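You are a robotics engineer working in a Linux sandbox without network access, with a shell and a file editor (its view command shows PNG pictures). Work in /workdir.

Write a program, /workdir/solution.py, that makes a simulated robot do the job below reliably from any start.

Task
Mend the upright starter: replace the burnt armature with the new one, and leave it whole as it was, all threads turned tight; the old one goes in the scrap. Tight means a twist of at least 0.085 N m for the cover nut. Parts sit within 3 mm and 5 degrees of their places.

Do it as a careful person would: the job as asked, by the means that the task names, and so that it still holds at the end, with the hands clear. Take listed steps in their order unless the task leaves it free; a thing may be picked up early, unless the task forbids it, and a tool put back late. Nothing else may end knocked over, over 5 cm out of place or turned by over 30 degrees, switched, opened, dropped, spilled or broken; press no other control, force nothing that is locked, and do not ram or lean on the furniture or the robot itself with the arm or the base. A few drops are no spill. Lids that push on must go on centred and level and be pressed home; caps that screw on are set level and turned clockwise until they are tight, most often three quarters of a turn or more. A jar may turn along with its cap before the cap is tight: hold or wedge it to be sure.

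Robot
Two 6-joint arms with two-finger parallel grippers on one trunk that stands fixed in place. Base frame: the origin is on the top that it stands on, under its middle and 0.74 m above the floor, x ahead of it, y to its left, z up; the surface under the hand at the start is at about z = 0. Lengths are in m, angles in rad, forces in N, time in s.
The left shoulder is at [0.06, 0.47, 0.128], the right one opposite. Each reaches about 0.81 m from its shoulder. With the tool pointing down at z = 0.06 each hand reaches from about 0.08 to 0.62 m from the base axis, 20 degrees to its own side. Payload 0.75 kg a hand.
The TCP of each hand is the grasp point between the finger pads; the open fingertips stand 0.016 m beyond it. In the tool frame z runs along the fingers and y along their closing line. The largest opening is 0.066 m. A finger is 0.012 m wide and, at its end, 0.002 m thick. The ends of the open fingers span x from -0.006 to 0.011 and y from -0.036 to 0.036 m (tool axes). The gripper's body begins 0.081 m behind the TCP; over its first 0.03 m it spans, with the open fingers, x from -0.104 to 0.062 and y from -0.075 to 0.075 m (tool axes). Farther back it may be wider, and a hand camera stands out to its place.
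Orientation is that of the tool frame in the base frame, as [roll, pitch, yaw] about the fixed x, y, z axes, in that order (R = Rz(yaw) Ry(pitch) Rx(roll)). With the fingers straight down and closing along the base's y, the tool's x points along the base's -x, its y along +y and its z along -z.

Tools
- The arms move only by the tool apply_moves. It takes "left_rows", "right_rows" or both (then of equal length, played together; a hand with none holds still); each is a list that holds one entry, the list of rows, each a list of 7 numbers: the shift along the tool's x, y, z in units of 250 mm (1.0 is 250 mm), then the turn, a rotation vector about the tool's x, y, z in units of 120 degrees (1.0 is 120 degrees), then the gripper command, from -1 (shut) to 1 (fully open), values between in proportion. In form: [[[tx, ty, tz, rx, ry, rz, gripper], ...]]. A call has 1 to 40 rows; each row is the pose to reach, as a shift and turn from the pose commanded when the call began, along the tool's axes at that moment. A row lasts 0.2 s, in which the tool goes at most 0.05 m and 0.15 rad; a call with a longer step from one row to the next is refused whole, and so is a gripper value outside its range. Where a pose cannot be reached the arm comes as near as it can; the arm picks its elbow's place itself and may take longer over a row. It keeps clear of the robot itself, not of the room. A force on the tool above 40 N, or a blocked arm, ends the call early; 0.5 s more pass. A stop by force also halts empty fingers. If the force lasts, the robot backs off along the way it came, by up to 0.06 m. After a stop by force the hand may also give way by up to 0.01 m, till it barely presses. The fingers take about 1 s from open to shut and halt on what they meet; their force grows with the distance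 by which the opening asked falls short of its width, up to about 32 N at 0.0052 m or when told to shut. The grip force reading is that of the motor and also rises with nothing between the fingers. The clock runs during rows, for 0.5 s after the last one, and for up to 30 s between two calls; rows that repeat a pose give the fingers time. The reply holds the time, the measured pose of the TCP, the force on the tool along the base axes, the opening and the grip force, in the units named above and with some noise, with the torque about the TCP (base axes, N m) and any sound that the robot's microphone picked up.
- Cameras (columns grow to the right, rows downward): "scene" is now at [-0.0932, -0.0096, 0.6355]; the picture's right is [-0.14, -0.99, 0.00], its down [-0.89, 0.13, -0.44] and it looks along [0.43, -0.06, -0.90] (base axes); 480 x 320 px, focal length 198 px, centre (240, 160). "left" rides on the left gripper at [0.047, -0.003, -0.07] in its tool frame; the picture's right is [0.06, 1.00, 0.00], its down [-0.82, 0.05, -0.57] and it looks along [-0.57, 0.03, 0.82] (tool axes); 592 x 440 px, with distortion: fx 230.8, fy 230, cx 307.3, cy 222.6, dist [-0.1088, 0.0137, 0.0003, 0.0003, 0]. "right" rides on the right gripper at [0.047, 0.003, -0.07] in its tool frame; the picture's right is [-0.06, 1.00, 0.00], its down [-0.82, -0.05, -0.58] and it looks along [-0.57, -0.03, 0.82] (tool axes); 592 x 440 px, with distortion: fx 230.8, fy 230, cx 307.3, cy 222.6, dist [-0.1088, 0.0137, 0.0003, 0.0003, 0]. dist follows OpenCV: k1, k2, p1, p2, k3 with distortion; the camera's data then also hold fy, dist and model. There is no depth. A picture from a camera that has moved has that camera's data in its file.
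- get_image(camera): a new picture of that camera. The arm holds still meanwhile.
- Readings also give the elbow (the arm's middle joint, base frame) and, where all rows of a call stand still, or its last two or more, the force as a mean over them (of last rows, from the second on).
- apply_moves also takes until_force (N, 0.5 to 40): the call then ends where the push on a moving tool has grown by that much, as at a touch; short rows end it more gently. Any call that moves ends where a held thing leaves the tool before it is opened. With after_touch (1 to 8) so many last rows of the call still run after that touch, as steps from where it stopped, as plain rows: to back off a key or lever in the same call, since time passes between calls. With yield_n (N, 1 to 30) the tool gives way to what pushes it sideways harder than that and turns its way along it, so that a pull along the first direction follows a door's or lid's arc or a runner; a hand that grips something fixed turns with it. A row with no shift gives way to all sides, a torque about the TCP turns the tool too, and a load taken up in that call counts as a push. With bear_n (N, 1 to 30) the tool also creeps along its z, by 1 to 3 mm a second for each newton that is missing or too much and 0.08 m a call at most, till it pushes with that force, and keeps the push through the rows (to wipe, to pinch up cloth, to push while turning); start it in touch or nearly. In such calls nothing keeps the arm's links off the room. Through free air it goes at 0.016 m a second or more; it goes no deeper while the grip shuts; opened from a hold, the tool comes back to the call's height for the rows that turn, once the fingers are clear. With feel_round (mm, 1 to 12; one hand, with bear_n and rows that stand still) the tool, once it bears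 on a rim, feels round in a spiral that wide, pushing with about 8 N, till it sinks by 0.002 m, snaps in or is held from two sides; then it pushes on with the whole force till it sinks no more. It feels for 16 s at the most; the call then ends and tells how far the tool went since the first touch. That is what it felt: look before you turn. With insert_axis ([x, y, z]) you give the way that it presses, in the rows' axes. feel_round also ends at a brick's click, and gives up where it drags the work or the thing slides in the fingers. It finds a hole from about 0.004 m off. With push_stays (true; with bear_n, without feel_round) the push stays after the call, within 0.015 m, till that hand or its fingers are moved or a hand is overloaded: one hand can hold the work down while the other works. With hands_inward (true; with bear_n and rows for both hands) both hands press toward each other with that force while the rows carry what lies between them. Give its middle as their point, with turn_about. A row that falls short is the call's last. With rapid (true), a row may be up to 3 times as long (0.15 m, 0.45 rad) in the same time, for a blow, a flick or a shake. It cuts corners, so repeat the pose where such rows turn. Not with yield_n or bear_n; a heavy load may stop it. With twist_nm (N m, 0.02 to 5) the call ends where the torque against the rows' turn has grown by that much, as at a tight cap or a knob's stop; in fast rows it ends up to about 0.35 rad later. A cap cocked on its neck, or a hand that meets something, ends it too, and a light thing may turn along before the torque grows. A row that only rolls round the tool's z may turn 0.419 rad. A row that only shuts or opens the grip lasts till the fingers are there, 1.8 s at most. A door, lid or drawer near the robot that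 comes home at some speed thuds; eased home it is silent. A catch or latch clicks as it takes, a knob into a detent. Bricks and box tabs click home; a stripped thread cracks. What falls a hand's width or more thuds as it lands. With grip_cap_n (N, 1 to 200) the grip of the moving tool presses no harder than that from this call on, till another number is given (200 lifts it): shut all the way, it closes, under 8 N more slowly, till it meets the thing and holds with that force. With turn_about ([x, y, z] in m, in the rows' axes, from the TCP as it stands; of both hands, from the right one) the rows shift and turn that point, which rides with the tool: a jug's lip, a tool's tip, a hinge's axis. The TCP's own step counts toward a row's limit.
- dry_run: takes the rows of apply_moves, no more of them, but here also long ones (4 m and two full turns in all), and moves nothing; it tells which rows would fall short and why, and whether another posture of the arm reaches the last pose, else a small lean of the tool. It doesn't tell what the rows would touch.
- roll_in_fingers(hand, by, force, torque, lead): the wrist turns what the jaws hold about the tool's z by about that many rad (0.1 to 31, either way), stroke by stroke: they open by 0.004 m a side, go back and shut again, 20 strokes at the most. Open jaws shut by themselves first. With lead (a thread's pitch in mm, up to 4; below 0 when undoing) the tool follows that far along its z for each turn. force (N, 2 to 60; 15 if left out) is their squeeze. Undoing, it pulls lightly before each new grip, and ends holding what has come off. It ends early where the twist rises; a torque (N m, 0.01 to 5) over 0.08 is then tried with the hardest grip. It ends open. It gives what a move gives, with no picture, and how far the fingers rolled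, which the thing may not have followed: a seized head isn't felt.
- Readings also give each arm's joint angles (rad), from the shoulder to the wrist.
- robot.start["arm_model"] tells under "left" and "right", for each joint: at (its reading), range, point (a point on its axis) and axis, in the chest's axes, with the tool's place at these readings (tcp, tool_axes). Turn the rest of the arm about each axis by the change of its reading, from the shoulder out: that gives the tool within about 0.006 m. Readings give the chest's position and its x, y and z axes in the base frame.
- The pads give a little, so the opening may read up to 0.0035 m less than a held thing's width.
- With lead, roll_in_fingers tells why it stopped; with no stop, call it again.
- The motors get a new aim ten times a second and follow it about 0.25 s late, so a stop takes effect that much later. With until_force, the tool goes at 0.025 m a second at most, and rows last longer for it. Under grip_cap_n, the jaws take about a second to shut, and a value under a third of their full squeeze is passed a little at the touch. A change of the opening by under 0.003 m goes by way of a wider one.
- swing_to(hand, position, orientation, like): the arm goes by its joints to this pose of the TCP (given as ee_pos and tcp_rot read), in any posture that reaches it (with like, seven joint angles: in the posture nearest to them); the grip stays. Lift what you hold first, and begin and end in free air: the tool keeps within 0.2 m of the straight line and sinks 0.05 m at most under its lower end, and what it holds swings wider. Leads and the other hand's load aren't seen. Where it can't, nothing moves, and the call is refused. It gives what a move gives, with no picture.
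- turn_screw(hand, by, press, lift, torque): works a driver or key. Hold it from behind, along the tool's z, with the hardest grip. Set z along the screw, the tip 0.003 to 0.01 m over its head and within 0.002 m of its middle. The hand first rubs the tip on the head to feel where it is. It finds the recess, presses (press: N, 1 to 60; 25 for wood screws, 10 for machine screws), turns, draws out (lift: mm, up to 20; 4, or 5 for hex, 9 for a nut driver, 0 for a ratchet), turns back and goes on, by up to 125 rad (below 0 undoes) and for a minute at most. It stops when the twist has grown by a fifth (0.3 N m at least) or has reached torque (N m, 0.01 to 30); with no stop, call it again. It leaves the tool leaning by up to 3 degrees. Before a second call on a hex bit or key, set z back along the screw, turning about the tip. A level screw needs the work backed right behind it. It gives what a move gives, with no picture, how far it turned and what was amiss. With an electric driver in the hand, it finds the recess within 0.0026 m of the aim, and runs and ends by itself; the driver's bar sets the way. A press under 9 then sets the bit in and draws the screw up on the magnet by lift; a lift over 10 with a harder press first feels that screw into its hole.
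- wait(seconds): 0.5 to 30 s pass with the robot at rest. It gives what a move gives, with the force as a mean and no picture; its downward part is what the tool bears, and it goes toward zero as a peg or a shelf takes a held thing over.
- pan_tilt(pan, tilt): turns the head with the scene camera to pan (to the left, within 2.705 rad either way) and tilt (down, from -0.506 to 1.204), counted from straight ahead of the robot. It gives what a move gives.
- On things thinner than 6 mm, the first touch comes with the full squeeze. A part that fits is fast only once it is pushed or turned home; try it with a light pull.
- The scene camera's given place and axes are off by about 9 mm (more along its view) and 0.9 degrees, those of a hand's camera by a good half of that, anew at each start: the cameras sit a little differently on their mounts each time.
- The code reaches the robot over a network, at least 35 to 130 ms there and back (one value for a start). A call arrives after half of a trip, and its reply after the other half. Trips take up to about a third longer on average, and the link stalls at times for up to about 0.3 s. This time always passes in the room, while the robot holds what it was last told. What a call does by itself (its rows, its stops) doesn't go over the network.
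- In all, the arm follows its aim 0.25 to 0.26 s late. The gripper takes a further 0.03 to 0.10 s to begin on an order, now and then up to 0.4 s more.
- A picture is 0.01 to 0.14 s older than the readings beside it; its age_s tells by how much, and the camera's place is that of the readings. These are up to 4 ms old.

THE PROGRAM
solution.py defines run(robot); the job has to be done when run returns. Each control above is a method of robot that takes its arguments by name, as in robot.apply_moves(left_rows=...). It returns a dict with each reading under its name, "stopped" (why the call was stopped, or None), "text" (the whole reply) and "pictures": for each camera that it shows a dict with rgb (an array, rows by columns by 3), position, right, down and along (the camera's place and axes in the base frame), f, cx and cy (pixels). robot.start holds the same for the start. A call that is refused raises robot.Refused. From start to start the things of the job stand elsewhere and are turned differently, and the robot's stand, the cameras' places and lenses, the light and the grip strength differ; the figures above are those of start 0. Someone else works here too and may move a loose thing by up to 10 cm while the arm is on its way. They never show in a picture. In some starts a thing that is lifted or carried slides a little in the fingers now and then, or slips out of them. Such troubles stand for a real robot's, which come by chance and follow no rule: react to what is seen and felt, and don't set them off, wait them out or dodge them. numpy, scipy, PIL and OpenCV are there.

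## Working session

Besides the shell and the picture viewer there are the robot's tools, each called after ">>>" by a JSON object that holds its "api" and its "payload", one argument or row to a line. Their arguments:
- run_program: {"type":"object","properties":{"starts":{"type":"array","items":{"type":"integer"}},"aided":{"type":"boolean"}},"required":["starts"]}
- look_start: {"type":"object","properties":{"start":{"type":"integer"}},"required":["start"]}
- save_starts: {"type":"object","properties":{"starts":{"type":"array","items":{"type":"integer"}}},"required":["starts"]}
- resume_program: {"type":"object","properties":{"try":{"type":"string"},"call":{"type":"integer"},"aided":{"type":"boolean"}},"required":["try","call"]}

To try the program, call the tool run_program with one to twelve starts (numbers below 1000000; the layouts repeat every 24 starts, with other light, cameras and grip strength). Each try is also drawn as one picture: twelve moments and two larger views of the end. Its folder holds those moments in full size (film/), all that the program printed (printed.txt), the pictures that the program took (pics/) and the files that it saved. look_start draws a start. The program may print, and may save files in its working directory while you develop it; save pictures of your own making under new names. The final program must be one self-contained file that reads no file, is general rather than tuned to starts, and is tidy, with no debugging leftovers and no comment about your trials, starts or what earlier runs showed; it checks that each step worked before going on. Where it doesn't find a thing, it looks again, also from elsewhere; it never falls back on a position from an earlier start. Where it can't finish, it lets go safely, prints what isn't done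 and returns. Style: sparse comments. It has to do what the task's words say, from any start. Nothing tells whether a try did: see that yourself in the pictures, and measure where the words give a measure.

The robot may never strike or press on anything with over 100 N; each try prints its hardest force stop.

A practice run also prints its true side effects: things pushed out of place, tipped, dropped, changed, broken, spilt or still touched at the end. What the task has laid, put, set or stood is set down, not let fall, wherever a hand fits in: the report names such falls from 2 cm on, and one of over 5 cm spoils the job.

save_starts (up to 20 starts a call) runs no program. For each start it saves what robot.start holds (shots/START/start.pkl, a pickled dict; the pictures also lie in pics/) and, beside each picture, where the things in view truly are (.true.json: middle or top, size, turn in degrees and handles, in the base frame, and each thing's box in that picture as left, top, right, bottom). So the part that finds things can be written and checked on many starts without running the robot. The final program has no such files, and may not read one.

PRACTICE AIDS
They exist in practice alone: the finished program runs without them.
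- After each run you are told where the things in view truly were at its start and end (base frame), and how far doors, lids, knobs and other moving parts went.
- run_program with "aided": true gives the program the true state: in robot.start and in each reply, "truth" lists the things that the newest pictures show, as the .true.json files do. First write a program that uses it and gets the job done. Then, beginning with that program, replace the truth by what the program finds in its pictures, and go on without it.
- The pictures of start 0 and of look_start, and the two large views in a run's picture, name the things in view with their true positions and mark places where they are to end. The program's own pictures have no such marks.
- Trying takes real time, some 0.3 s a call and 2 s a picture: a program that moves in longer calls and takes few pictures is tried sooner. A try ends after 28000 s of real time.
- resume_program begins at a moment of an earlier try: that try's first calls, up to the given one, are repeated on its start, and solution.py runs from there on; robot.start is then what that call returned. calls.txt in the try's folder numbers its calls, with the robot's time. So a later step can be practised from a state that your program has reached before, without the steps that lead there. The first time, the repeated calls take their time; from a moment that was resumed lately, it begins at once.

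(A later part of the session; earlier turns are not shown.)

```bash
cd /workdir/src; sed -n 300,600p g_job.py; cat dev.py e8.py inj.py p2.py mk.sh mkfinal.py tl.py
```

```text
            self.find_starter()
            raise Trouble("the starter isn't where it was")
        rise = top = part.entry - part.seat[2, 3] + 0.003
        drift, reach = np.zeros(2), 2 * MM if part.weight else 0.8 * MM
        for probe in PROBES * reach:
            aim = lambda: pose(np.r_[probe - drift, rise]) @ self.belief.starter() @ part.seat @ inv(arm.hold)
            arm.glide(aim(), step=0.005)
            self.sight(arm, self.watch(arm, strict=True, guided=rise < top))
            arm.settle(aim(), point=arm.hold[:3, 3])
            self.trace(arm, "aimed", aim())
            arm.lower(rise + 0.008, step=0.0045, clear=rise - 0.037 if part.weight else 0)
            self.watch(arm, guided=True)
            *aside, short = gap(self.belief.starter() @ part.seat, arm.tool() @ arm.hold)[:3]
            self.trace(arm, "short %.1f" % (short / MM))
            if short < (0.01 if part.weight else 0.002):
                self.release(arm)
                if self.stands(arm, part) > (0.004 if part.weight else 0.0025):
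                    raise Trouble(f"the {part.name} doesn't sit in its place")
                self.fitted.append(part)
                part.pose = None
                return
            rise, drift = min(short + 0.004, top), (0.6 * (aside - probe + drift)).clip(-reach, reach)
        raise Trouble(f"the {part.name} doesn't go home")

    def stands(self, arm, part):
        """Look how far a part's highest side stands above its seat."""
        picture = arm.look()
        self.sight(arm, picture if part in self.fitted else picture.behind(part.shape, self.belief.starter() @ part.seat))
        picture.camera = arm.tool() @ arm.mount()
        seat = self.belief.starter() @ part.seat
        doubt = spread([0.8 * MM, 0.8 * MM, 2.5 * MM], [2 * DEG, 2 * DEG, 1.5 * DEG])
        found, share = match(picture.behind(HOUSING, self.belief.starter()), part.shape, seat, doubt)
        self.report("seated " + part.name, share, gap(seat, found), doubt)
        off = gap(seat, found)
        return off[2] + norm(off[3:5]) * norm(part.shape.points()[:, :2]).max() if share > 0.35 else np.inf

    def recover(self):
        """After trouble: draw the hands up, find what they have lost and lay down what they hold."""
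        for arm in self.arms:
            if norm(arm.q - PARK) < 0.2 and not arm.held:
                continue
            arm.sync()
            part, rise = arm.held, HOVER
            if part:
                arm.fingers(0)
                at = arm.tool() @ arm.hold
                if arm.opening < EMPTY:
                    arm.held, arm.load, part.pose = None, 0.0, flat(at) @ part.rests[0]
                elif norm(gap(self.belief.starter(), at)[:2]) < 0.05:
                    rise = part.clear - at[2, 3]
            elif arm.grip == 0:
                arm.fingers(min(arm.opening + 0.012, OPEN))
            if rise > 0 and arm.reaches(raised(arm.tool(), rise)):
                arm.glide(raised(arm.tool(), rise), step=0.005, free=False)
            if arm.held:
                self.watch(arm)
                rests = filter(arm.style.suits, part.rests[:1] if part.weight else part.rests)
                self.lay(arm, [place for rest in rests for place in self.free_places(part, rest)])
            elif part:
                self.search(part)


# ---------------------------------------------------------------- the job

PITCH, THREAD = 0.8 * MM, 5 * MM
FLAT = 60 * DEG
# Jaws that squeeze a nut's flats are forced apart by a twist of at least their force times this lever.
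TIGHT, NUT_SQUEEZE, NUT_LEVER = 0.085, 28, 5 * MM


class Job(Hands):
    def steps(self):
        a, b = self.nuts
        return [("take the first nut off", self.set_aside, a), ("take the second nut off", self.set_aside, b),
                ("take the cover off", self.set_aside, self.cover), ("take the brush plate off", self.set_aside, self.plate),
                ("scrap the burnt armature", self.scrap, self.burnt), ("put the new armature in", self.install, self.new),
                ("put the brush plate on", self.install, self.plate), ("put the cover on", self.install, self.cover),
                ("screw the first nut on", self.run_down, a), ("screw the second nut on", self.run_down, b),
                ("tighten the nuts", self.tighten, [b, a])]

    def persist(self, step, *arguments):
        for attempt in range(8):
            try:
                if attempt:
                    self.recover()
                return step(*arguments)
            except (Trouble, self.robot.Refused) as error:
                trouble = error
                self.complain(error)
        raise trouble

    def withdraw(self):
        """Let go of everything and park the arms."""
        for arm in self.arms:
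            with suppress(Trouble, self.robot.Refused):
                if arm.held:
                    arm.lower(0.3, step=0.008)
            with suppress(Trouble, self.robot.Refused):
                if arm.held:
                    self.release(arm)
            with suppress(Trouble, self.robot.Refused):
                self.move(arm, PARK)

    def set_aside(self, part):
        if self.where(part)[2, 3] > 0.05:
            places = self.free_places(part)
            self.lay((self.unscrew if self.on_stud(part) else self.take)(part, places), places)

    def scrap(self, part):
        places = lambda: [raised(flat(self.tray.pose), 4 * MM) @ spin(a * DEG) @ LYING for a in (0, 180, 12, -12, 168, 192)]
        arm = None
        for _ in range(6):
            if part.pose is not None and (abs(apply(inv(self.tray.pose), part.foot()[:3, 3])) < [0.055, 0.04, 0.012]).all():
                return
            if not (arm and arm.held):
                arm = (self.take if part in self.fitted else self.fetch)(part, places())
            place, picture = self.carry(arm, places(), above=0.03)
            before = self.tray.pose
            if not self.spot(picture, self.tray):
                self.search(self.tray)
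            elif norm(gap(before, self.tray.pose)[:2]) < 0.008:
                self.put_down(arm, place)
        raise Trouble("the burnt armature isn't in the scrap tray")

    def install(self, part):
        if part not in self.fitted and not self.on_stud(part):
            self.insert(self.fetch(part, self.seats(part)))

    # Nuts

    def on_stud(self, nut):
        """Whether it is a nut on its stud, where it may also have fallen back."""
        if nut in self.nuts and nut.pose is not None and nut.pose[2, 2] > 0.98:
            if (abs(gap(self.belief.starter() @ nut.seat, nut.pose)[:3]) < 0.003).all():
                self.fitted.append(nut)
                nut.pose = None
        return nut in self.nuts and nut in self.fitted

    def grip_nut(self, arm, nut, start, across=0.0, force=200):
        """Grip a nut by its flats, with the wrist rolled to about start."""
        hold = pose(across * X) @ NUT_GRIP.holds[0]
        back = FLAT * np.trunc((start - arm.rolled()) / FLAT + 0.1 * np.sign(start))
        for turn in (back, -np.sign(start) * FLAT / 3, -np.sign(start) * FLAT / 3):
            if arm.grip != NUT_GRIP.wide:
                arm.fingers(NUT_GRIP.wide)
            if turn:
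                arm.roll(turn)
            T = pose(self.where(nut)[:3, 3]) @ spin(heading((arm.tool() @ hold)[:3, 0])) @ inv(hold)
            arm.settle(T, within=0.8 * MM, height=0.8 * MM, twist=2 * DEG)
            arm.fingers(0, force)
            if arm.opening < 0.0108:
                break
        if not NUT_GRIP.holding(arm.opening):
            raise Trouble("the fingers miss the cover nut")

    def turn_nut(self, arm, nut, angle, **options):
        """Turn the gripped nut clockwise. Gives whether the twist rose."""
        start = arm.rolled()
        stopped = arm.roll(angle, **options)
        self.shift_nut(nut, -PITCH * (arm.rolled() - start) / (2 * np.pi))
        self.trace(arm, "turned %.0f" % ((arm.rolled() - start) / DEG))
        return stopped

    def shift_nut(self, nut, height):
        nut.seat[2, 3] = np.clip(nut.seat[2, 3] + height, NUT_Z * MM, NUT_Z * MM + THREAD)

    def leave_nut(self, arm, nut):
        """Let go of a nut, and check that it has gone down as far as it was turned."""
        arm.relax()
        arm.fingers(NUT_GRIP.wide)
        arm.glide(raised(arm.tool(), 0.025))
        height = self.stands(arm, nut)
        if 0.002 < height < np.inf:
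            self.shift_nut(nut, height - 0.001)
            raise Trouble("the cover nut hasn't gone down")

    def unscrew(self, nut, places):
        """Undo a nut till a light pull lifts it, and take it off."""
        arm, grip, hold = self.approach(nut, places)
        pull = 0.0045
        for _ in range(16):
            self.grip_nut(arm, nut, 160 * DEG)
            self.turn_nut(arm, nut, -FLAT * np.trunc((arm.rolled() + 165 * DEG) / FLAT))
            if nut.seat[2, 3] > NUT_Z * MM + THREAD - 1e-5:
                T = raised(arm.tool(), pull)
                arm.glide(T, step=0.002, free=False, relax=False)
                self.trace(arm, "pulled", T)
                if T[2, 3] - arm.tool()[2, 3] < pull / 2:
                    self.possess(arm, nut, grip, hold)
                    arm.glide(raised(arm.tool(), nut.clear - (arm.tool() @ hold)[2, 3]), step=0.005, free=False)
                    self.watch(arm)
                    return arm
                arm.relax()
                pull = min(pull + 0.002, 0.0105)
        raise Trouble("the cover nut doesn't come off")

    def run_down(self, nut):
        """Put a nut on and turn it till it almost bears: tightened alone, it would tip the cover."""
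        self.install(nut)
        arm, *_ = self.approach(nut, self.seats(nut))
        left = lambda: (nut.seat[2, 3] - NUT_Z * MM - 0.3 * MM) / PITCH * 2 * np.pi
        while left() > 20 * DEG:
            self.grip_nut(arm, nut, -160 * DEG)
            if self.turn_nut(arm, nut, min(left(), 160 * DEG - arm.rolled()), twist_nm=0.06):
                break
        self.leave_nut(arm, nut)
        if left() > 2.5 * 2 * np.pi:
            self.set_aside(nut)
            raise Trouble("the cover nut jams on its thread")

    def snug(self, nut):
        """Turn a nut till its flats force the jaws apart. Gives the angle that this took."""
        arm, *_ = self.approach(nut, self.seats(nut))
        for stroke in range(14):
            self.grip_nut(arm, nut, -50 * DEG, across=1.5 * MM, force=NUT_SQUEEZE)
            flats = arm.opening
            for step in range(8):
                self.turn_nut(arm, nut, 10 * DEG, step=0.1)
                flats = min(flats, arm.opening)
                if flats < 0.0097:
                    break
                if flats < 0.0108 and arm.opening > flats + 0.0005 and arm.squeeze * NUT_LEVER > TIGHT:
                    nut.seat[2, 3] = NUT_Z * MM
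                    self.leave_nut(arm, nut)
                    return (8 * stroke + step + 1) * 10 * DEG
        self.leave_nut(arm, nut)
        raise Trouble("the cover nut doesn't get tight")

    def tighten(self, nuts):
        """Tighten the nuts by turns, till one has stayed tight while the other was turned."""
        for k in range(6):
            if self.snug(nuts[k % 2]) < 55 * DEG and k >= 2:
                return
        raise Trouble("the cover nuts don't stay tight")


def run(robot):
    job = Job(robot)
    steps = [("find the starter and its parts", job.survey), *job.steps()]
    try:
        while steps:
            job.persist(*steps[0][1:])
            steps.pop(0)
    except (Trouble, robot.Refused) as trouble:
        print(f"Stopped: {trouble}. Not done: {'; '.join(map(first, steps))}.")
        with suppress(Trouble, robot.Refused):
            job.recover()
    job.withdraw()
import pickle, time, base64, zlib
import builtins,re
OUT=[]
def print(*a,loud=False):
    t=re.sub(' +',' ',' '.join(map(str,a))).replace('[ ','[').replace(' ]',']'); OUT.append(t)
    if loud or LOUD or 'TROUBLE' in t or 'heard' in t: builtins.print(t)
LOUD=True
np.set_printoptions(precision=2, suppress=True, linewidth=190)
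LOG=[]
GR=[None,NUT_GRIP,COVER_GRIPS[0],PLATE_GRIPS[0],COMMUTATOR_GRIP,CORE_GRIP,LOOSE_NUT_GRIPS[1],LOOSE_NUT_GRIPS[3],LOOSE_NUT_GRIPS[0],LOOSE_NUT_GRIPS[2],*COVER_GRIPS[1:],*PLATE_GRIPS[1:]]; PAD=COMMUTATOR_GRIP.point
def dots(pic,items,name,s=2):
    im=cv2.resize(pic.rgb,None,fx=s,fy=s,interpolation=cv2.INTER_CUBIC)
    for k,(sh,T) in enumerate(items):
        for u,v in pic.contour(sh,T)[1]: cv2.circle(im,(int(((u+.5)*s-.5)*16),int(((v+.5)*s-.5)*16)),12,[(0,255,0),(255,0,255),(0,255,255),(255,255,0)][k%4],-1,cv2.LINE_AA,4)
    cv2.imwrite(name,im[::-1,::-1,::-1],[cv2.IMWRITE_JPEG_QUALITY,88])
class Dev(globals().get('Job',Bench)):
    n=0; truth=None
    def __init__(self,robot):
        super().__init__(robot); self.reply=robot.start
    def call(self,name,**k):
        r=super().call(name,**k); self.n+=1; self.reply=r
        LOG.append(('call',self.n,name,k,{a:b for a,b in r.items() if a not in('pictures',)}))
        if r['stopped']: print(self.n,'STOPPED',r['stopped'][:110])
        for l in r['text'].split('\n'):
            if 'heard' in l or 'short' in l: print(self.n,'TEXT',l[:150])
        return r
    def picture(self,cam):
        r=self.robot.get_image(camera=cam); self.n+=1; self.truth=r.get('truth')
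        LOG.append(('pic',self.n,cam,{k:v for k,v in r['pictures'][cam].items() if k!='rgb'},r.get('truth'),self.snap()))
        return Picture(r['pictures'][cam])
    def note(self,arm,start,at,way,run,cmd,free):
        LOG.append(('move',self.n,arm.side,start,at,way,run,cmd,arm.q.copy(),free,arm.friction.copy(),arm.load))
    def report(self,tag,share,d,S,*more):
        print(self.n,tag,'%.2f m %.0f'%(share,d@np.linalg.solve(S,d)),d[:3]*1e3,d[3:]/DEG,*['%.2f'%v for v in more])
    def say(self,arm,tag,T=None):
        r=self.reply; s=arm.side; now=arm.tool()
        e='' if T is None else 'err %s %s'%(gap(T,now)[:3]*1e3,gap(T,now)[3:]/DEG)
        print(self.n,tag,s[0],'t',r['t'],e,'F',r[s+'_ft_force'],'T',r[s+'_torque'],'op',arm.opening,'ff',r[s+'_finger_force'])
    def trace(self,arm,tag,T=None):
        r=self.reply; s=arm.side; now=arm.tool()
        e='' if T is None else 'err %s %s'%(np.round(gap(T,now)[:3]*1e3,1),np.round(gap(T,now)[3:]/DEG,1))
        print(self.n,' ',tag,s[0],'z %.1f'%((now@arm.hold if arm.held else now)[2,3]*1e3),e,'F',r[s+'_ft_force'],'Tz',arm.twist,'op',arm.opening)
    def persist(self,step,*a):
        self.mark('%s %d'%(step.__name__,self.things.index(a[0]) if a and a[0] in self.things else 0)); super().persist(step,*a)
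    def mend(self,k=0):
        if not k: self.persist(self.survey)
        for s in self.steps()[k:]: self.persist(*s[1:])
    def complain(self,e): print(self.n,'TROUBLE',e)
    def tr(self,name): return [(t['centre'],t['yaw'],t['tilt']) for t in self.truth or [] if name in t['name'] and 'centre' in t]
    def snap(self):
        ix=lambda t:None if t is None else self.things.index(t)
        return pickle.loads(pickle.dumps(dict(n=self.n,x=self.belief.x,P=self.belief.P.astype(np.float32) if 0 else self.belief.P,head=self.head_error,fitted=[ix(t) for t in self.fitted],
            things=[{k:v for k,v in vars(t).items() if k in('pose','seat','margin')} for t in self.things],
            arms=[dict({k:v for k,v in vars(a).items() if k in('friction','doubt','grip','command','hold','load','q','opening')},held=ix(a.held),style=GR.index(a.style)) for a in self.arms])))
    def unsnap(self,s):
        self.n=s['n']; self.belief.x,self.belief.P,self.head_error=s['x'].copy(),s['P'].copy(),s['head']; self.fitted=[self.things[i] for i in s['fitted']]
        for t,v in zip(self.things,s['things']): vars(t).update({k:x for k,x in v.items() if k!='rest'})
        for a,v in zip(self.arms,s['arms']): vars(a).update(v); a.held=None if v['held'] is None else self.things[v['held']]; a.style=GR[v.get('style',0)]
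    def mark(self,name,extra=None):
        s=self.snap(); s['extra']=extra; s['bare']=self.bare and zlib.compress(pickle.dumps((np.packbits(self.bare.plain()>0),self.bare.camera,self.bare.f,self.bare.centre))); LOG.append(('mark',self.n,name,s)); print(self.n,'MARK',name,'t',self.reply['t'])
def restore(robot,text):
    s=pickle.loads(zlib.decompress(base64.b64decode(text))); job=Dev(robot); job.unsnap(s); job.extra=s.get('extra')
    if s.get('bare'):
        m,c,f,ce=pickle.loads(zlib.decompress(s['bare'])); b=job.bare=Picture(dict(rgb=np.zeros((320,480,3),np.uint8),f=f[0],cx=ce[0],cy=ce[1],position=c[:3,3],right=c[:3,0],down=c[:3,1],along=c[:3,2])); b.plain=lambda:np.float32(np.unpackbits(m).reshape(320,480))
    return job
def run(robot):
    try: main(robot)
    finally: pickle.dump(LOG,open('log.pkl','wb')); open('out.txt','w').write('\n'.join(OUT)+'\n')
def main(robot):
    global LOUD; LOUD=False
    job=Dev(robot)
    try: job.mend(); print('DONE',loud=True)
    except (Trouble,robot.Refused) as e:
        print('FAILED',e,loud=True)
        with suppress(Trouble,robot.Refused): job.recover()
    except Exception:
        import traceback; print('CRASH',traceback.format_exc()[-700:],loud=True); return
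    job.withdraw()
    job.mark('end'); job.overview()
class Inj(Dev):
    inject={}
    def carry(self,arm,places,above=0.0):
        key=(self.things.index(arm.held),'in' if places[0][2,3]>0.026 else 'out')
        if key in self.inject:
            frac=self.inject.pop(key); place=self.choose(arm,places)
            for o in self.arms:
                if o is not arm and norm(o.q-PARK)>0.2: self.move(o,PARK)
            goal=arm.joints(raised(arm.held.way(place,arm.style,arm.hold)[-1],above))
            stops=self.room().route(arm,goal,arm.opening,arm.burden())
            path=[q for a,b in zip(stops,stops[1:]) if norm(b-a)>1e-4 for q in arm.arc(a,b)]
            k=int(len(path)*frac)
            if k>2: arm.follow(path[:k-2])
            print(self.n,'INJECT',key,frac,(arm.tool()@arm.hold)[:3,3]*1e3,loud=True)
            arm.grip=min(arm.opening+0.012,OPEN)
            arm.follow(path[max(k-2,0):k] or [arm.q],free=False,relax=False)
            arm.fingers(0)
            raise Trouble('injected')
        return super().carry(arm,places,above)
def main(robot):
    global LOUD; LOUD=False
    job=Inj(robot)
    rng=np.random.default_rng(int(abs(np.sum(robot.start['left_ee_pos'])+7*np.sum(robot.start['right_ee_pos']))*1e4))
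    job.inject=plan_drops(rng)
    try: job.mend(); print('DONE',loud=True)
    except (Trouble,robot.Refused) as e:
        print('FAILED',e,loud=True)
        with suppress(Trouble,robot.Refused): job.recover()
    except Exception:
        import traceback; print('CRASH',traceback.format_exc()[-700:],loud=True); return
    job.withdraw()
    job.mark('end'); job.overview()
def plan_drops(rng):
    keys=[(2,'out'),(1,'out'),(0,'out'),(5,'in'),(1,'in'),(2,'in')]
    return {keys[rng.integers(6)]:round(rng.uniform(.15,.7),2),(4,'in'):round(rng.uniform(.4,.9),2)}
#!/bin/bash
cd /workdir/src; cat a_base.py b_shape.py c_view.py d_arm.py e_room.py f_job.py $(ls g_job.py 2>/dev/null) dev.py "$@" > ../solution.py; python -m py_compile ../solution.py
import re,sys,py_compile
src=''.join(open('/workdir/src/'+f).read().rstrip('\n')+'\n\n\n' for f in ('a_base.py','b_shape.py','c_view.py','d_arm.py','e_room.py','f_job.py','g_job.py'))
hook=re.compile(r'^\s*(self\.(report|trace|complain)\(|self\.job\.(trace|note)\(|self\.twist = )')
out='\n'.join(l for l in src.split('\n') if not hook.match(l))
out=re.sub(r'\n{4,}','\n\n\n',out).rstrip('\n')+'\n'
fn=sys.argv[1] if sys.argv[1:] else '/workdir/solution.py'
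open(fn,'w').write(out); py_compile.compile(fn,doraise=True); print(out.count('\n'),'lines; longest',max(map(len,out.split('\n'))))
from util import *
from solution import *
def rect(pic,T,u,v,o,ur,vr,s=8):
    a=np.arange(ur[0],ur[1],1/s); b=np.arange(vr[1],vr[0],-1/s); P=(np.array(o)+a[None,:,None]*u+b[:,None,None]*v)*MM
    im=cv2.remap(pic.rgb[...,::-1].copy(),pic.project(apply(T,P)).astype(np.float32),None,cv2.INTER_CUBIC); im=(255*(im/255)**.75).astype(np.uint8)
    for x in range(-100,130,10):
        X_=int((x-ur[0])*s); Y_=int((vr[1]-x)*s); cv2.putText(im,str(x),(X_+2,10),0,.35,(0,255,0)); cv2.putText(im,str(x),(0,Y_-2),0,.35,(0,255,0))
    for x in range(-100,130,5):
        for y in range(-100,170,5): cv2.circle(im,(int((x-ur[0])*s),int((vr[1]-y)*s)),1,(0,255,0),-1)
    return im
class FakeRobot:
    def __init__(s,k=0): s.start=pickle.load(open(f'/workdir/shots/{k%24}/start.pkl','rb'))
def at(run,n):
    """job, arm, picture as they were when picture n was taken"""
    f,e=pics(run)[n]; job=Dev(FakeRobot()); job.unsnap(e[5]); job.picture=lambda c:Picture(data(f,e)); job.truth=e[4]
    if e[2]=='scene':
        p=job.picture(0); p.camera[:3,3]+=job.head_error; return job,None,p
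    A=job.arms[e[2]=='right']; return job,A,A.look()
sys.path.insert(0,'/workdir/tools')
from lay2 import things
found=pickle.load(open('/workdir/tmp/found.pkl','rb'))
def layout(k):
    T=things(k); o={}
    for n in ('starter housing','new armature','armature block','scrap tray','starter leaflet'):
        F=found[k,n]; yaw=heading(F[:3,0])
        if n in T:
            y=T[n]['yaw']*DEG+(np.pi/2 if n in('new armature','starter leaflet') else 0); y=yaw+wrap(y-yaw,np.pi); o[n]=pose((*T[n]['centre'][:2],0),rot(y*Z))
            if 'leaf' in n: o[n]=o[n]@pose((-.0965,0,0))
        else: o[n]=pose((*F[:2,3],0),rot(yaw*Z))
    job=Dev(FakeRobot(k)); job.belief.place_starter(o['starter housing'],.001,.01)
    job.new.pose=o['new armature']@LYING; job.block.pose=o['armature block']; job.tray.pose=o['scrap tray']; job.leaflet.pose=o['starter leaflet']
    return job
```

```bash
cd /workdir/src; cat util.py t38.py t40.py t41.py t25.py e9.py e10.py e11.py; ls ../runs; ls ../runs | wc -l
```

```text
import sys,glob,pickle,os,cv2,numpy as np
sys.path.insert(0,'/workdir')
def rundir(r): return sorted(glob.glob(f'/workdir/runs/{r}*'))[0]
def log(r): return pickle.load(open(rundir(r)+'/log.pkl','rb'))
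def pics(r):
    P=[e for e in log(r) if e[0]=='pic']; F=[f for f in sorted(glob.glob(rundir(r)+'/pics/*.png'),key=lambda f:int(os.path.basename(f).split('_')[0])) if not os.path.basename(f).startswith('000')]
    F=F[len(F)-len(P):]
    return {e[1]:(f,e) for e,f in zip(P,F)}
def data(f,e): d=dict(e[3]); d['rgb']=cv2.imread(f)[...,::-1].copy(); return d
def tile(ims,cols,fn='/workdir/tmp/a.png'):
    h=max(i.shape[0] for i in ims); w=max(i.shape[1] for i in ims); W=np.zeros(((len(ims)+cols-1)//cols*h,cols*w,3),np.uint8)
    for k,i in enumerate(ims): W[k//cols*h:k//cols*h+i.shape[0],k%cols*w:k%cols*w+i.shape[1]]=i
    cv2.imwrite(fn,W)
def label(im,t):
    im=np.ascontiguousarray(im); cv2.putText(im,str(t),(3,14),0,.5,(0,255,0),1); return im
if __name__=='__main__':
    # util.py run cols scale crop|- n n n ...
    if os.path.exists('/workdir/tmp/a.png'): os.remove('/workdir/tmp/a.png')
    r,cols,s,c=sys.argv[1:5]; P=pics(r); ims=[]
    for n in (sys.argv[5:] or P):
        f,e=P[int(n)]; im=cv2.imread(f)
        if c!='-': x0,y0,x1,y1=map(int,c.split(',')); im=im[y0:y1,x0:x1]
        im=cv2.resize(im,None,fx=float(s),fy=float(s),interpolation=cv2.INTER_CUBIC if float(s)>1 else cv2.INTER_AREA)
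        ims.append(label(im if e[2]=='scene' else im[::-1,::-1],n))
    tile(ims,int(cols))
from t25 import marked
from tl import *
import solution,time; solution.LOUD=False
from builtins import print
from multiprocessing import Pool
def sim(job,part,targets):
    out=[]
    def take(part,places):
        arm,grip,hold,here=job.plan(part,places); arm.held,arm.style,arm.hold=part,grip,hold; arm.q=arm.joints(part.way(here,grip,hold)[-1]); part.pose=None; out.append((job.things.index(part),GR.index(grip))); return arm
    def lay(arm,places):
        part=arm.held; T=job.choose(arm,places); part.pose=flat(part.foot(T))@part.rest(T); arm.held=None
    job.take,job.lay=take,lay
    for i in range(5):
        if job.plan(part,targets): return True,out
        n=len(out); job.make_way(part,targets)
        if len(out)==n: break
    return False,out
def one(a):
    run,seed=a
    job=marked(run,'install 5'); part=job.new; rng=np.random.default_rng(abs(seed)); p0=part.foot()
    for t in job.others(part): t.margin=0.003
    room=job.room(part); room.things=[(a,b,c,0) for a,b,c,d in room.things]; room.floor=-1
    z=np.linspace(2,110,28); r=np.interp(z,[0,34,43,76,85,102,102.1,113],[5,5,18,18,11,11,4,4])*MM
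    while seed>=0:
        d=rng.uniform(.05,.1); a=rng.uniform(0,7)
        part.pose=pose(d*np.array([np.cos(a),np.sin(a),0]))@p0@spin(rng.uniform(-1.6,1.6))@LYING
        if part.foot()[0,3]>-.02 and room.distance(apply(part.pose,z[:,None]*Z*MM),r)>0: break
    t0=time.time(); f=part.foot()[:3,3]; gapmm=room.distance(apply(part.pose,z[:,None]*Z*MM),r)*1e3
    if seed<0: part.pose=at('023_start97',331)[0].new.pose
    P=part.pose.copy(); ok,out=sim(job,part,job.seats(part))
    return run[4:],seed,ok,out,f.round(3),round(np.degrees(heading(P[:3,2]))),round(gapmm,1),round(time.time()-t0)
if __name__=='__main__':
    print(one(('023_start97',-1)))
    runs=['023_start%d'%k for k in range(96,108)]+['022_start%d'%k for k in (37,41,44,45,47)]+['021_start%d'%k for k in (16,18,19,20,22)]
    R=Pool(os.cpu_count()).map(one,[(r,s+100*i) for i,r in enumerate(runs) for s in range(6)],1)
    print(sum(x[2] for x in R),'/',len(R),np.bincount([len(x[3]) for x in R if x[2]]))
    for x in R:
        if not x[2]: print(x)
from tl import *
ims=[]
def best(job,pic,thing,rest,c):
    places=np.array(c)+table_places((-0.03,0.031),(-0.03,0.031),0.003)
    sc,T=hunt(pic,thing.shape,[rest],places,0.003,tries=6); return job.fit(pic,thing,T)
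for run,n,name,z in (('022_start46',203,'cover',34),('022_start46',199,'cover',34),('022_start35',373,'plate',12),('022_start35',369,'plate',12)):
    job,A,pic=at(run,n); th=getattr(job,name); c=th.pose[:3,3]*[1,1,0]; th.rests=[th.rests[0],tipped(180,0,z)]
    sh,T=best(job,pic,th,th.rests[1],c); print(sh,T[:3,3]*1e3,T[2,2])
    V=inv(pic.camera)@T
    for zz in ((0,20) if name=='cover' else (-4,0)): ims.append(label(rect(pic,V,X,Y,(0,0,zz),(-45,45),(-32,32),s=6),'      %s z=%d'%(n,zz)))
tile(ims,4)
from tl import *
import importlib.util,solution; solution.LOUD=False
from builtins import print
src=''.join(open('/workdir/tmp/src_v4/'+f).read() for f in ('a_base.py','b_shape.py','c_view.py','d_arm.py','e_room.py','f_job.py')); old={}; exec(src,old)
job=layout(3); P=job.new; op=old['Part']('a',old['NEW'],[],(0,0,28),114,125,24,[LYING,UPRIGHT],4.4)
for pl in (P.pose,P.pose@tipped(-4,0,0)):
  for h in (0,3,10):
    a=P.way(pl,COMMUTATOR_GRIP,COMMUTATOR_GRIP.holds[h]); b=op.way(pl,old['COMMUTATOR_GRIP'],COMMUTATOR_GRIP.holds[h])
    print(h,[ (gap(y,x)*1e3).round(1)[[0,1,2,4]].tolist() for x,y in zip(a,b)][::2])
for part in (job.cover,job.plate):
  for g in part.grips[1:]:
    if len(g.swing):
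        pl=pose((.3,0,0))@part.rests[0]; W=part.way(pl,g,g.holds[0])
        print(part.name,[((apply(T,[.0034,0,.012])-[.3,0,0])*1e3).round(1).tolist() for T in W],np.degrees(np.arccos(-W[0][2,2])))
from tl import *
import time
# layout 6 relay
job,_,pic=at('020_start6',[n for n,(f,e) in pics('020_start6').items() if e[2]=='scene'][0]) if 0 else (None,None,None)
def marked(run,name):
    import base64,zlib
    s=[e for e in log(run) if e[0]=='mark' and e[2]==name][-1][3]
    return restore(FakeRobot(),base64.b64encode(zlib.compress(pickle.dumps(s))).decode())
if __name__=='__main__':
    print([ (e[1],e[2]) for e in log('020_start6') if e[0]=='mark'])
    job=marked('020_start6','install 5')
    print([ (t.name,None if t.pose is None else t.pose[:3,3].round(3)) for t in job.things])
    for m in (0.01,0.003):
        job.leaflet.margin=m; job.block.margin=min(m,.006)
        t0=time.time(); print(m,job.plan(job.new,job.seats(job.new)),time.time()-t0)
        free=job.free_places(job.new); print(len(free))
        t0=time.time(); ch=[w[-1] for w in islice(job.ways(job.new,free,job.seats(job.new),eases=(0.5,)),60)]; print(len(ch),time.time()-t0,{tuple(c[:2,3].round(2)) for c in ch})
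        for pl in (ch,free):
            t0=time.time(); p=job.plan(job.new,pl); print(p and (p[0].side,GR.index(p[1]),[i for i,h in enumerate(p[1].holds) if h is p[2]]),time.time()-t0)
def main(robot):
    job=restore(robot,STATE); nut=job.nuts[1]; job.free_places=lambda p:[]
    arm,hold=job.approach(nut,job.seats(nut))
    def steps(n,d,tag):
        out=[]; q0=arm.q[5]
        for i in range(n):
            arm.command=arm.command@spin(d*DEG); arm.play([np.r_[np.zeros(5),d*DEG]]*4)
            lag=gap(np.eye(4),inv(arm.chain(arm.q)[0])@arm.command)[5]
            out.append('%.1f:%.2f/%.0f/%.1f'%(arm.sign*(arm.q[5]-q0)/DEG,arm.twist,lag*1e3,arm.opening*1e3))
            if arm.opening>0.0108: break
        print(job.n,tag,' '.join(out))
    def regrip():
        for k in range(4):
            arm.fingers(0.022); arm.roll((-60+20*k)*DEG-arm.sign*arm.q[5]); arm.fingers(0)
            if arm.opening<.0104: break
        print('regrip',k,arm.opening)
    job.trace=lambda *a:None
    for k in range(6): job.stroke(arm,nut,1,twist_nm=.08)
    arm.fingers(.022); arm.roll(-150*DEG-arm.sign*arm.q[5]); arm.fingers(0); steps(12,2,'free')
    q0=arm.q[5]
    for k in range(3):
        s=arm.roll(85*DEG,step=.04,twist_nm=.04); print(s,arm.sign*(arm.q[5]-q0)/DEG,arm.twist)
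        if s: break
    else:
        job.stroke(arm,nut,1,step=.14,twist_nm=.04)
    steps(25,2,'rise'); arm.relax(); job.mark('a')
    steps(20,-2,'back'); steps(25,2,'again'); arm.relax()
    for k in range(4):
        regrip(); steps(25,2,'more')
def main(robot):
    job=restore(robot,STATE); nut=job.nuts[0]
    arm,hold=job.approach(nut,job.seats(nut))
    def yaw():
        job.picture('left'); return [t[1] for t in job.tr('nut') if t[0][1]<.12][0],job.tr('end cover')[0][2]
    def steps(n,d,tag):
        out=[]
        for i in range(n):
            arm.command=arm.command@spin(d*DEG); arm.play([np.r_[np.zeros(5),d*DEG]]*3); t=[arm.twist]
            for k in range(2): arm.play(np.zeros((1,6))); t.append(arm.twist)
            out.append('%.0f:%.2f/%.1f'%(arm.sign*(arm.q[5]-q0)/DEG,np.mean(t),arm.opening*1e3)+(' (%.0f %d)'%yaw() if i%2 else ''))
            if arm.opening>0.0106 or np.mean(t)>.33: break
        print(job.n,tag,' '.join(out))
    arm.fingers(0); q0=arm.q[5]; print(arm.opening,yaw())
    steps(24,-3,'back'); steps(40,3,'on'); arm.relax(); print(yaw()); steps(16,-3,'back')
    for tw in (.04,.08,.12,.15,.18):
        s=arm.roll(70*DEG,step=.035,twist_nm=tw); print(tw,s,'%.0f'%(arm.sign*(arm.q[5]-q0)/DEG),arm.opening,yaw())
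        if not s: break
        arm.roll(-3*DEG); arm.relax()
    arm.fingers(.022); print(yaw())
def main(robot):
    global LOUD; LOUD=False
    job=Dev(robot); job.survey(); nut=job.nuts[0]
    arm,grip,hold=job.approach(nut,job.seats(nut)); job.mark('at nut')
    def yaw():
        job.picture(arm.side); c=job.where(nut)[:3,3]
        t=[t for t in job.truth if 'nut' in t['name'] and 'centre' in t and norm(np.array(t['centre'])-c)<.02]
        return t[0]['yaw'] if t else None
    def state(tag,pic=True):
        r=job.reply; s=arm.side; lag=gap(arm.chain(arm.q)[0],arm.command)
        print('X',tag,'roll %.1f lag %.1f Tz %.2f op %.1f ff %.0f F'%(arm.rolled()/DEG,-lag[5]*1e3,r[s+'_torque'][2],arm.opening*1e3,r[s+'_finger_force']),r[s+'_ft_force'],'yaw',yaw() if pic else '')
    for across in (0,2,-1.5,3.5):
        NUT_GRIP.holds[0][0,3]=0
        job.grip_nut(arm,nut,60*DEG); state('grip0')
        arm.roll(-60*DEG,step=.1); state('loosened')
        NUT_GRIP.holds[0][0,3]=across*MM
        job.grip_nut(arm,nut,-30*DEG); state('grip across %g'%across)
        for i in range(26):
            d=np.r_[np.zeros(5),4*DEG]; arm.command=arm.command@spin(4*DEG); arm.play([d/2,d,d,d,d]); state('step %d'%i,i>7)
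        arm.relax(); arm.fingers(NUT_GRIP.wide)
    NUT_GRIP.holds[0][0,3]=0
    job.grip_nut(arm,nut,60*DEG); arm.roll(-60*DEG,step=.1); state('loosened'); arm.relax()
    r=job.call('roll_in_fingers',hand=arm.side,by=3,force=60,torque=0.12,lead=0.8); print('X',r['text'][:500].replace('\n',' | ')); state('rif')
    print('DONE',loud=True)
003_start0
004_start0
005_start1
005_start19
005_start3
005_start6
006_start0
007_start0
008_start0
009_start0
010_start0
011_start0
012_start0
012_start14
012_start15
012_start2
013_start0
013_start14
013_start2
014_start0
015_start0
016_start0
017_start0
018_start0
018_start14
018_start15
018_start2
018_start5
018_start9
019_start0
019_start15
019_start9
020_start1
020_start10
020_start11
020_start12
020_start13
020_start16
020_start17
020_start3
020_start4
020_start6
020_start7
020_start8
021_start0
021_start10
021_start16
021_start18
021_start19
021_start2
021_start20
021_start21
021_start22
021_start23
021_start5
021_start6
022_start28
022_start30
022_start32
022_start35
022_start37
022_start41
022_start42
022_start43
022_start44
022_start45
022_start46
022_start47
023_start100
023_start101
023_start102
023_start103
023_start104
023_start105
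023_start106
023_start107
023_start96
023_start97
023_start98
023_start99
80
```

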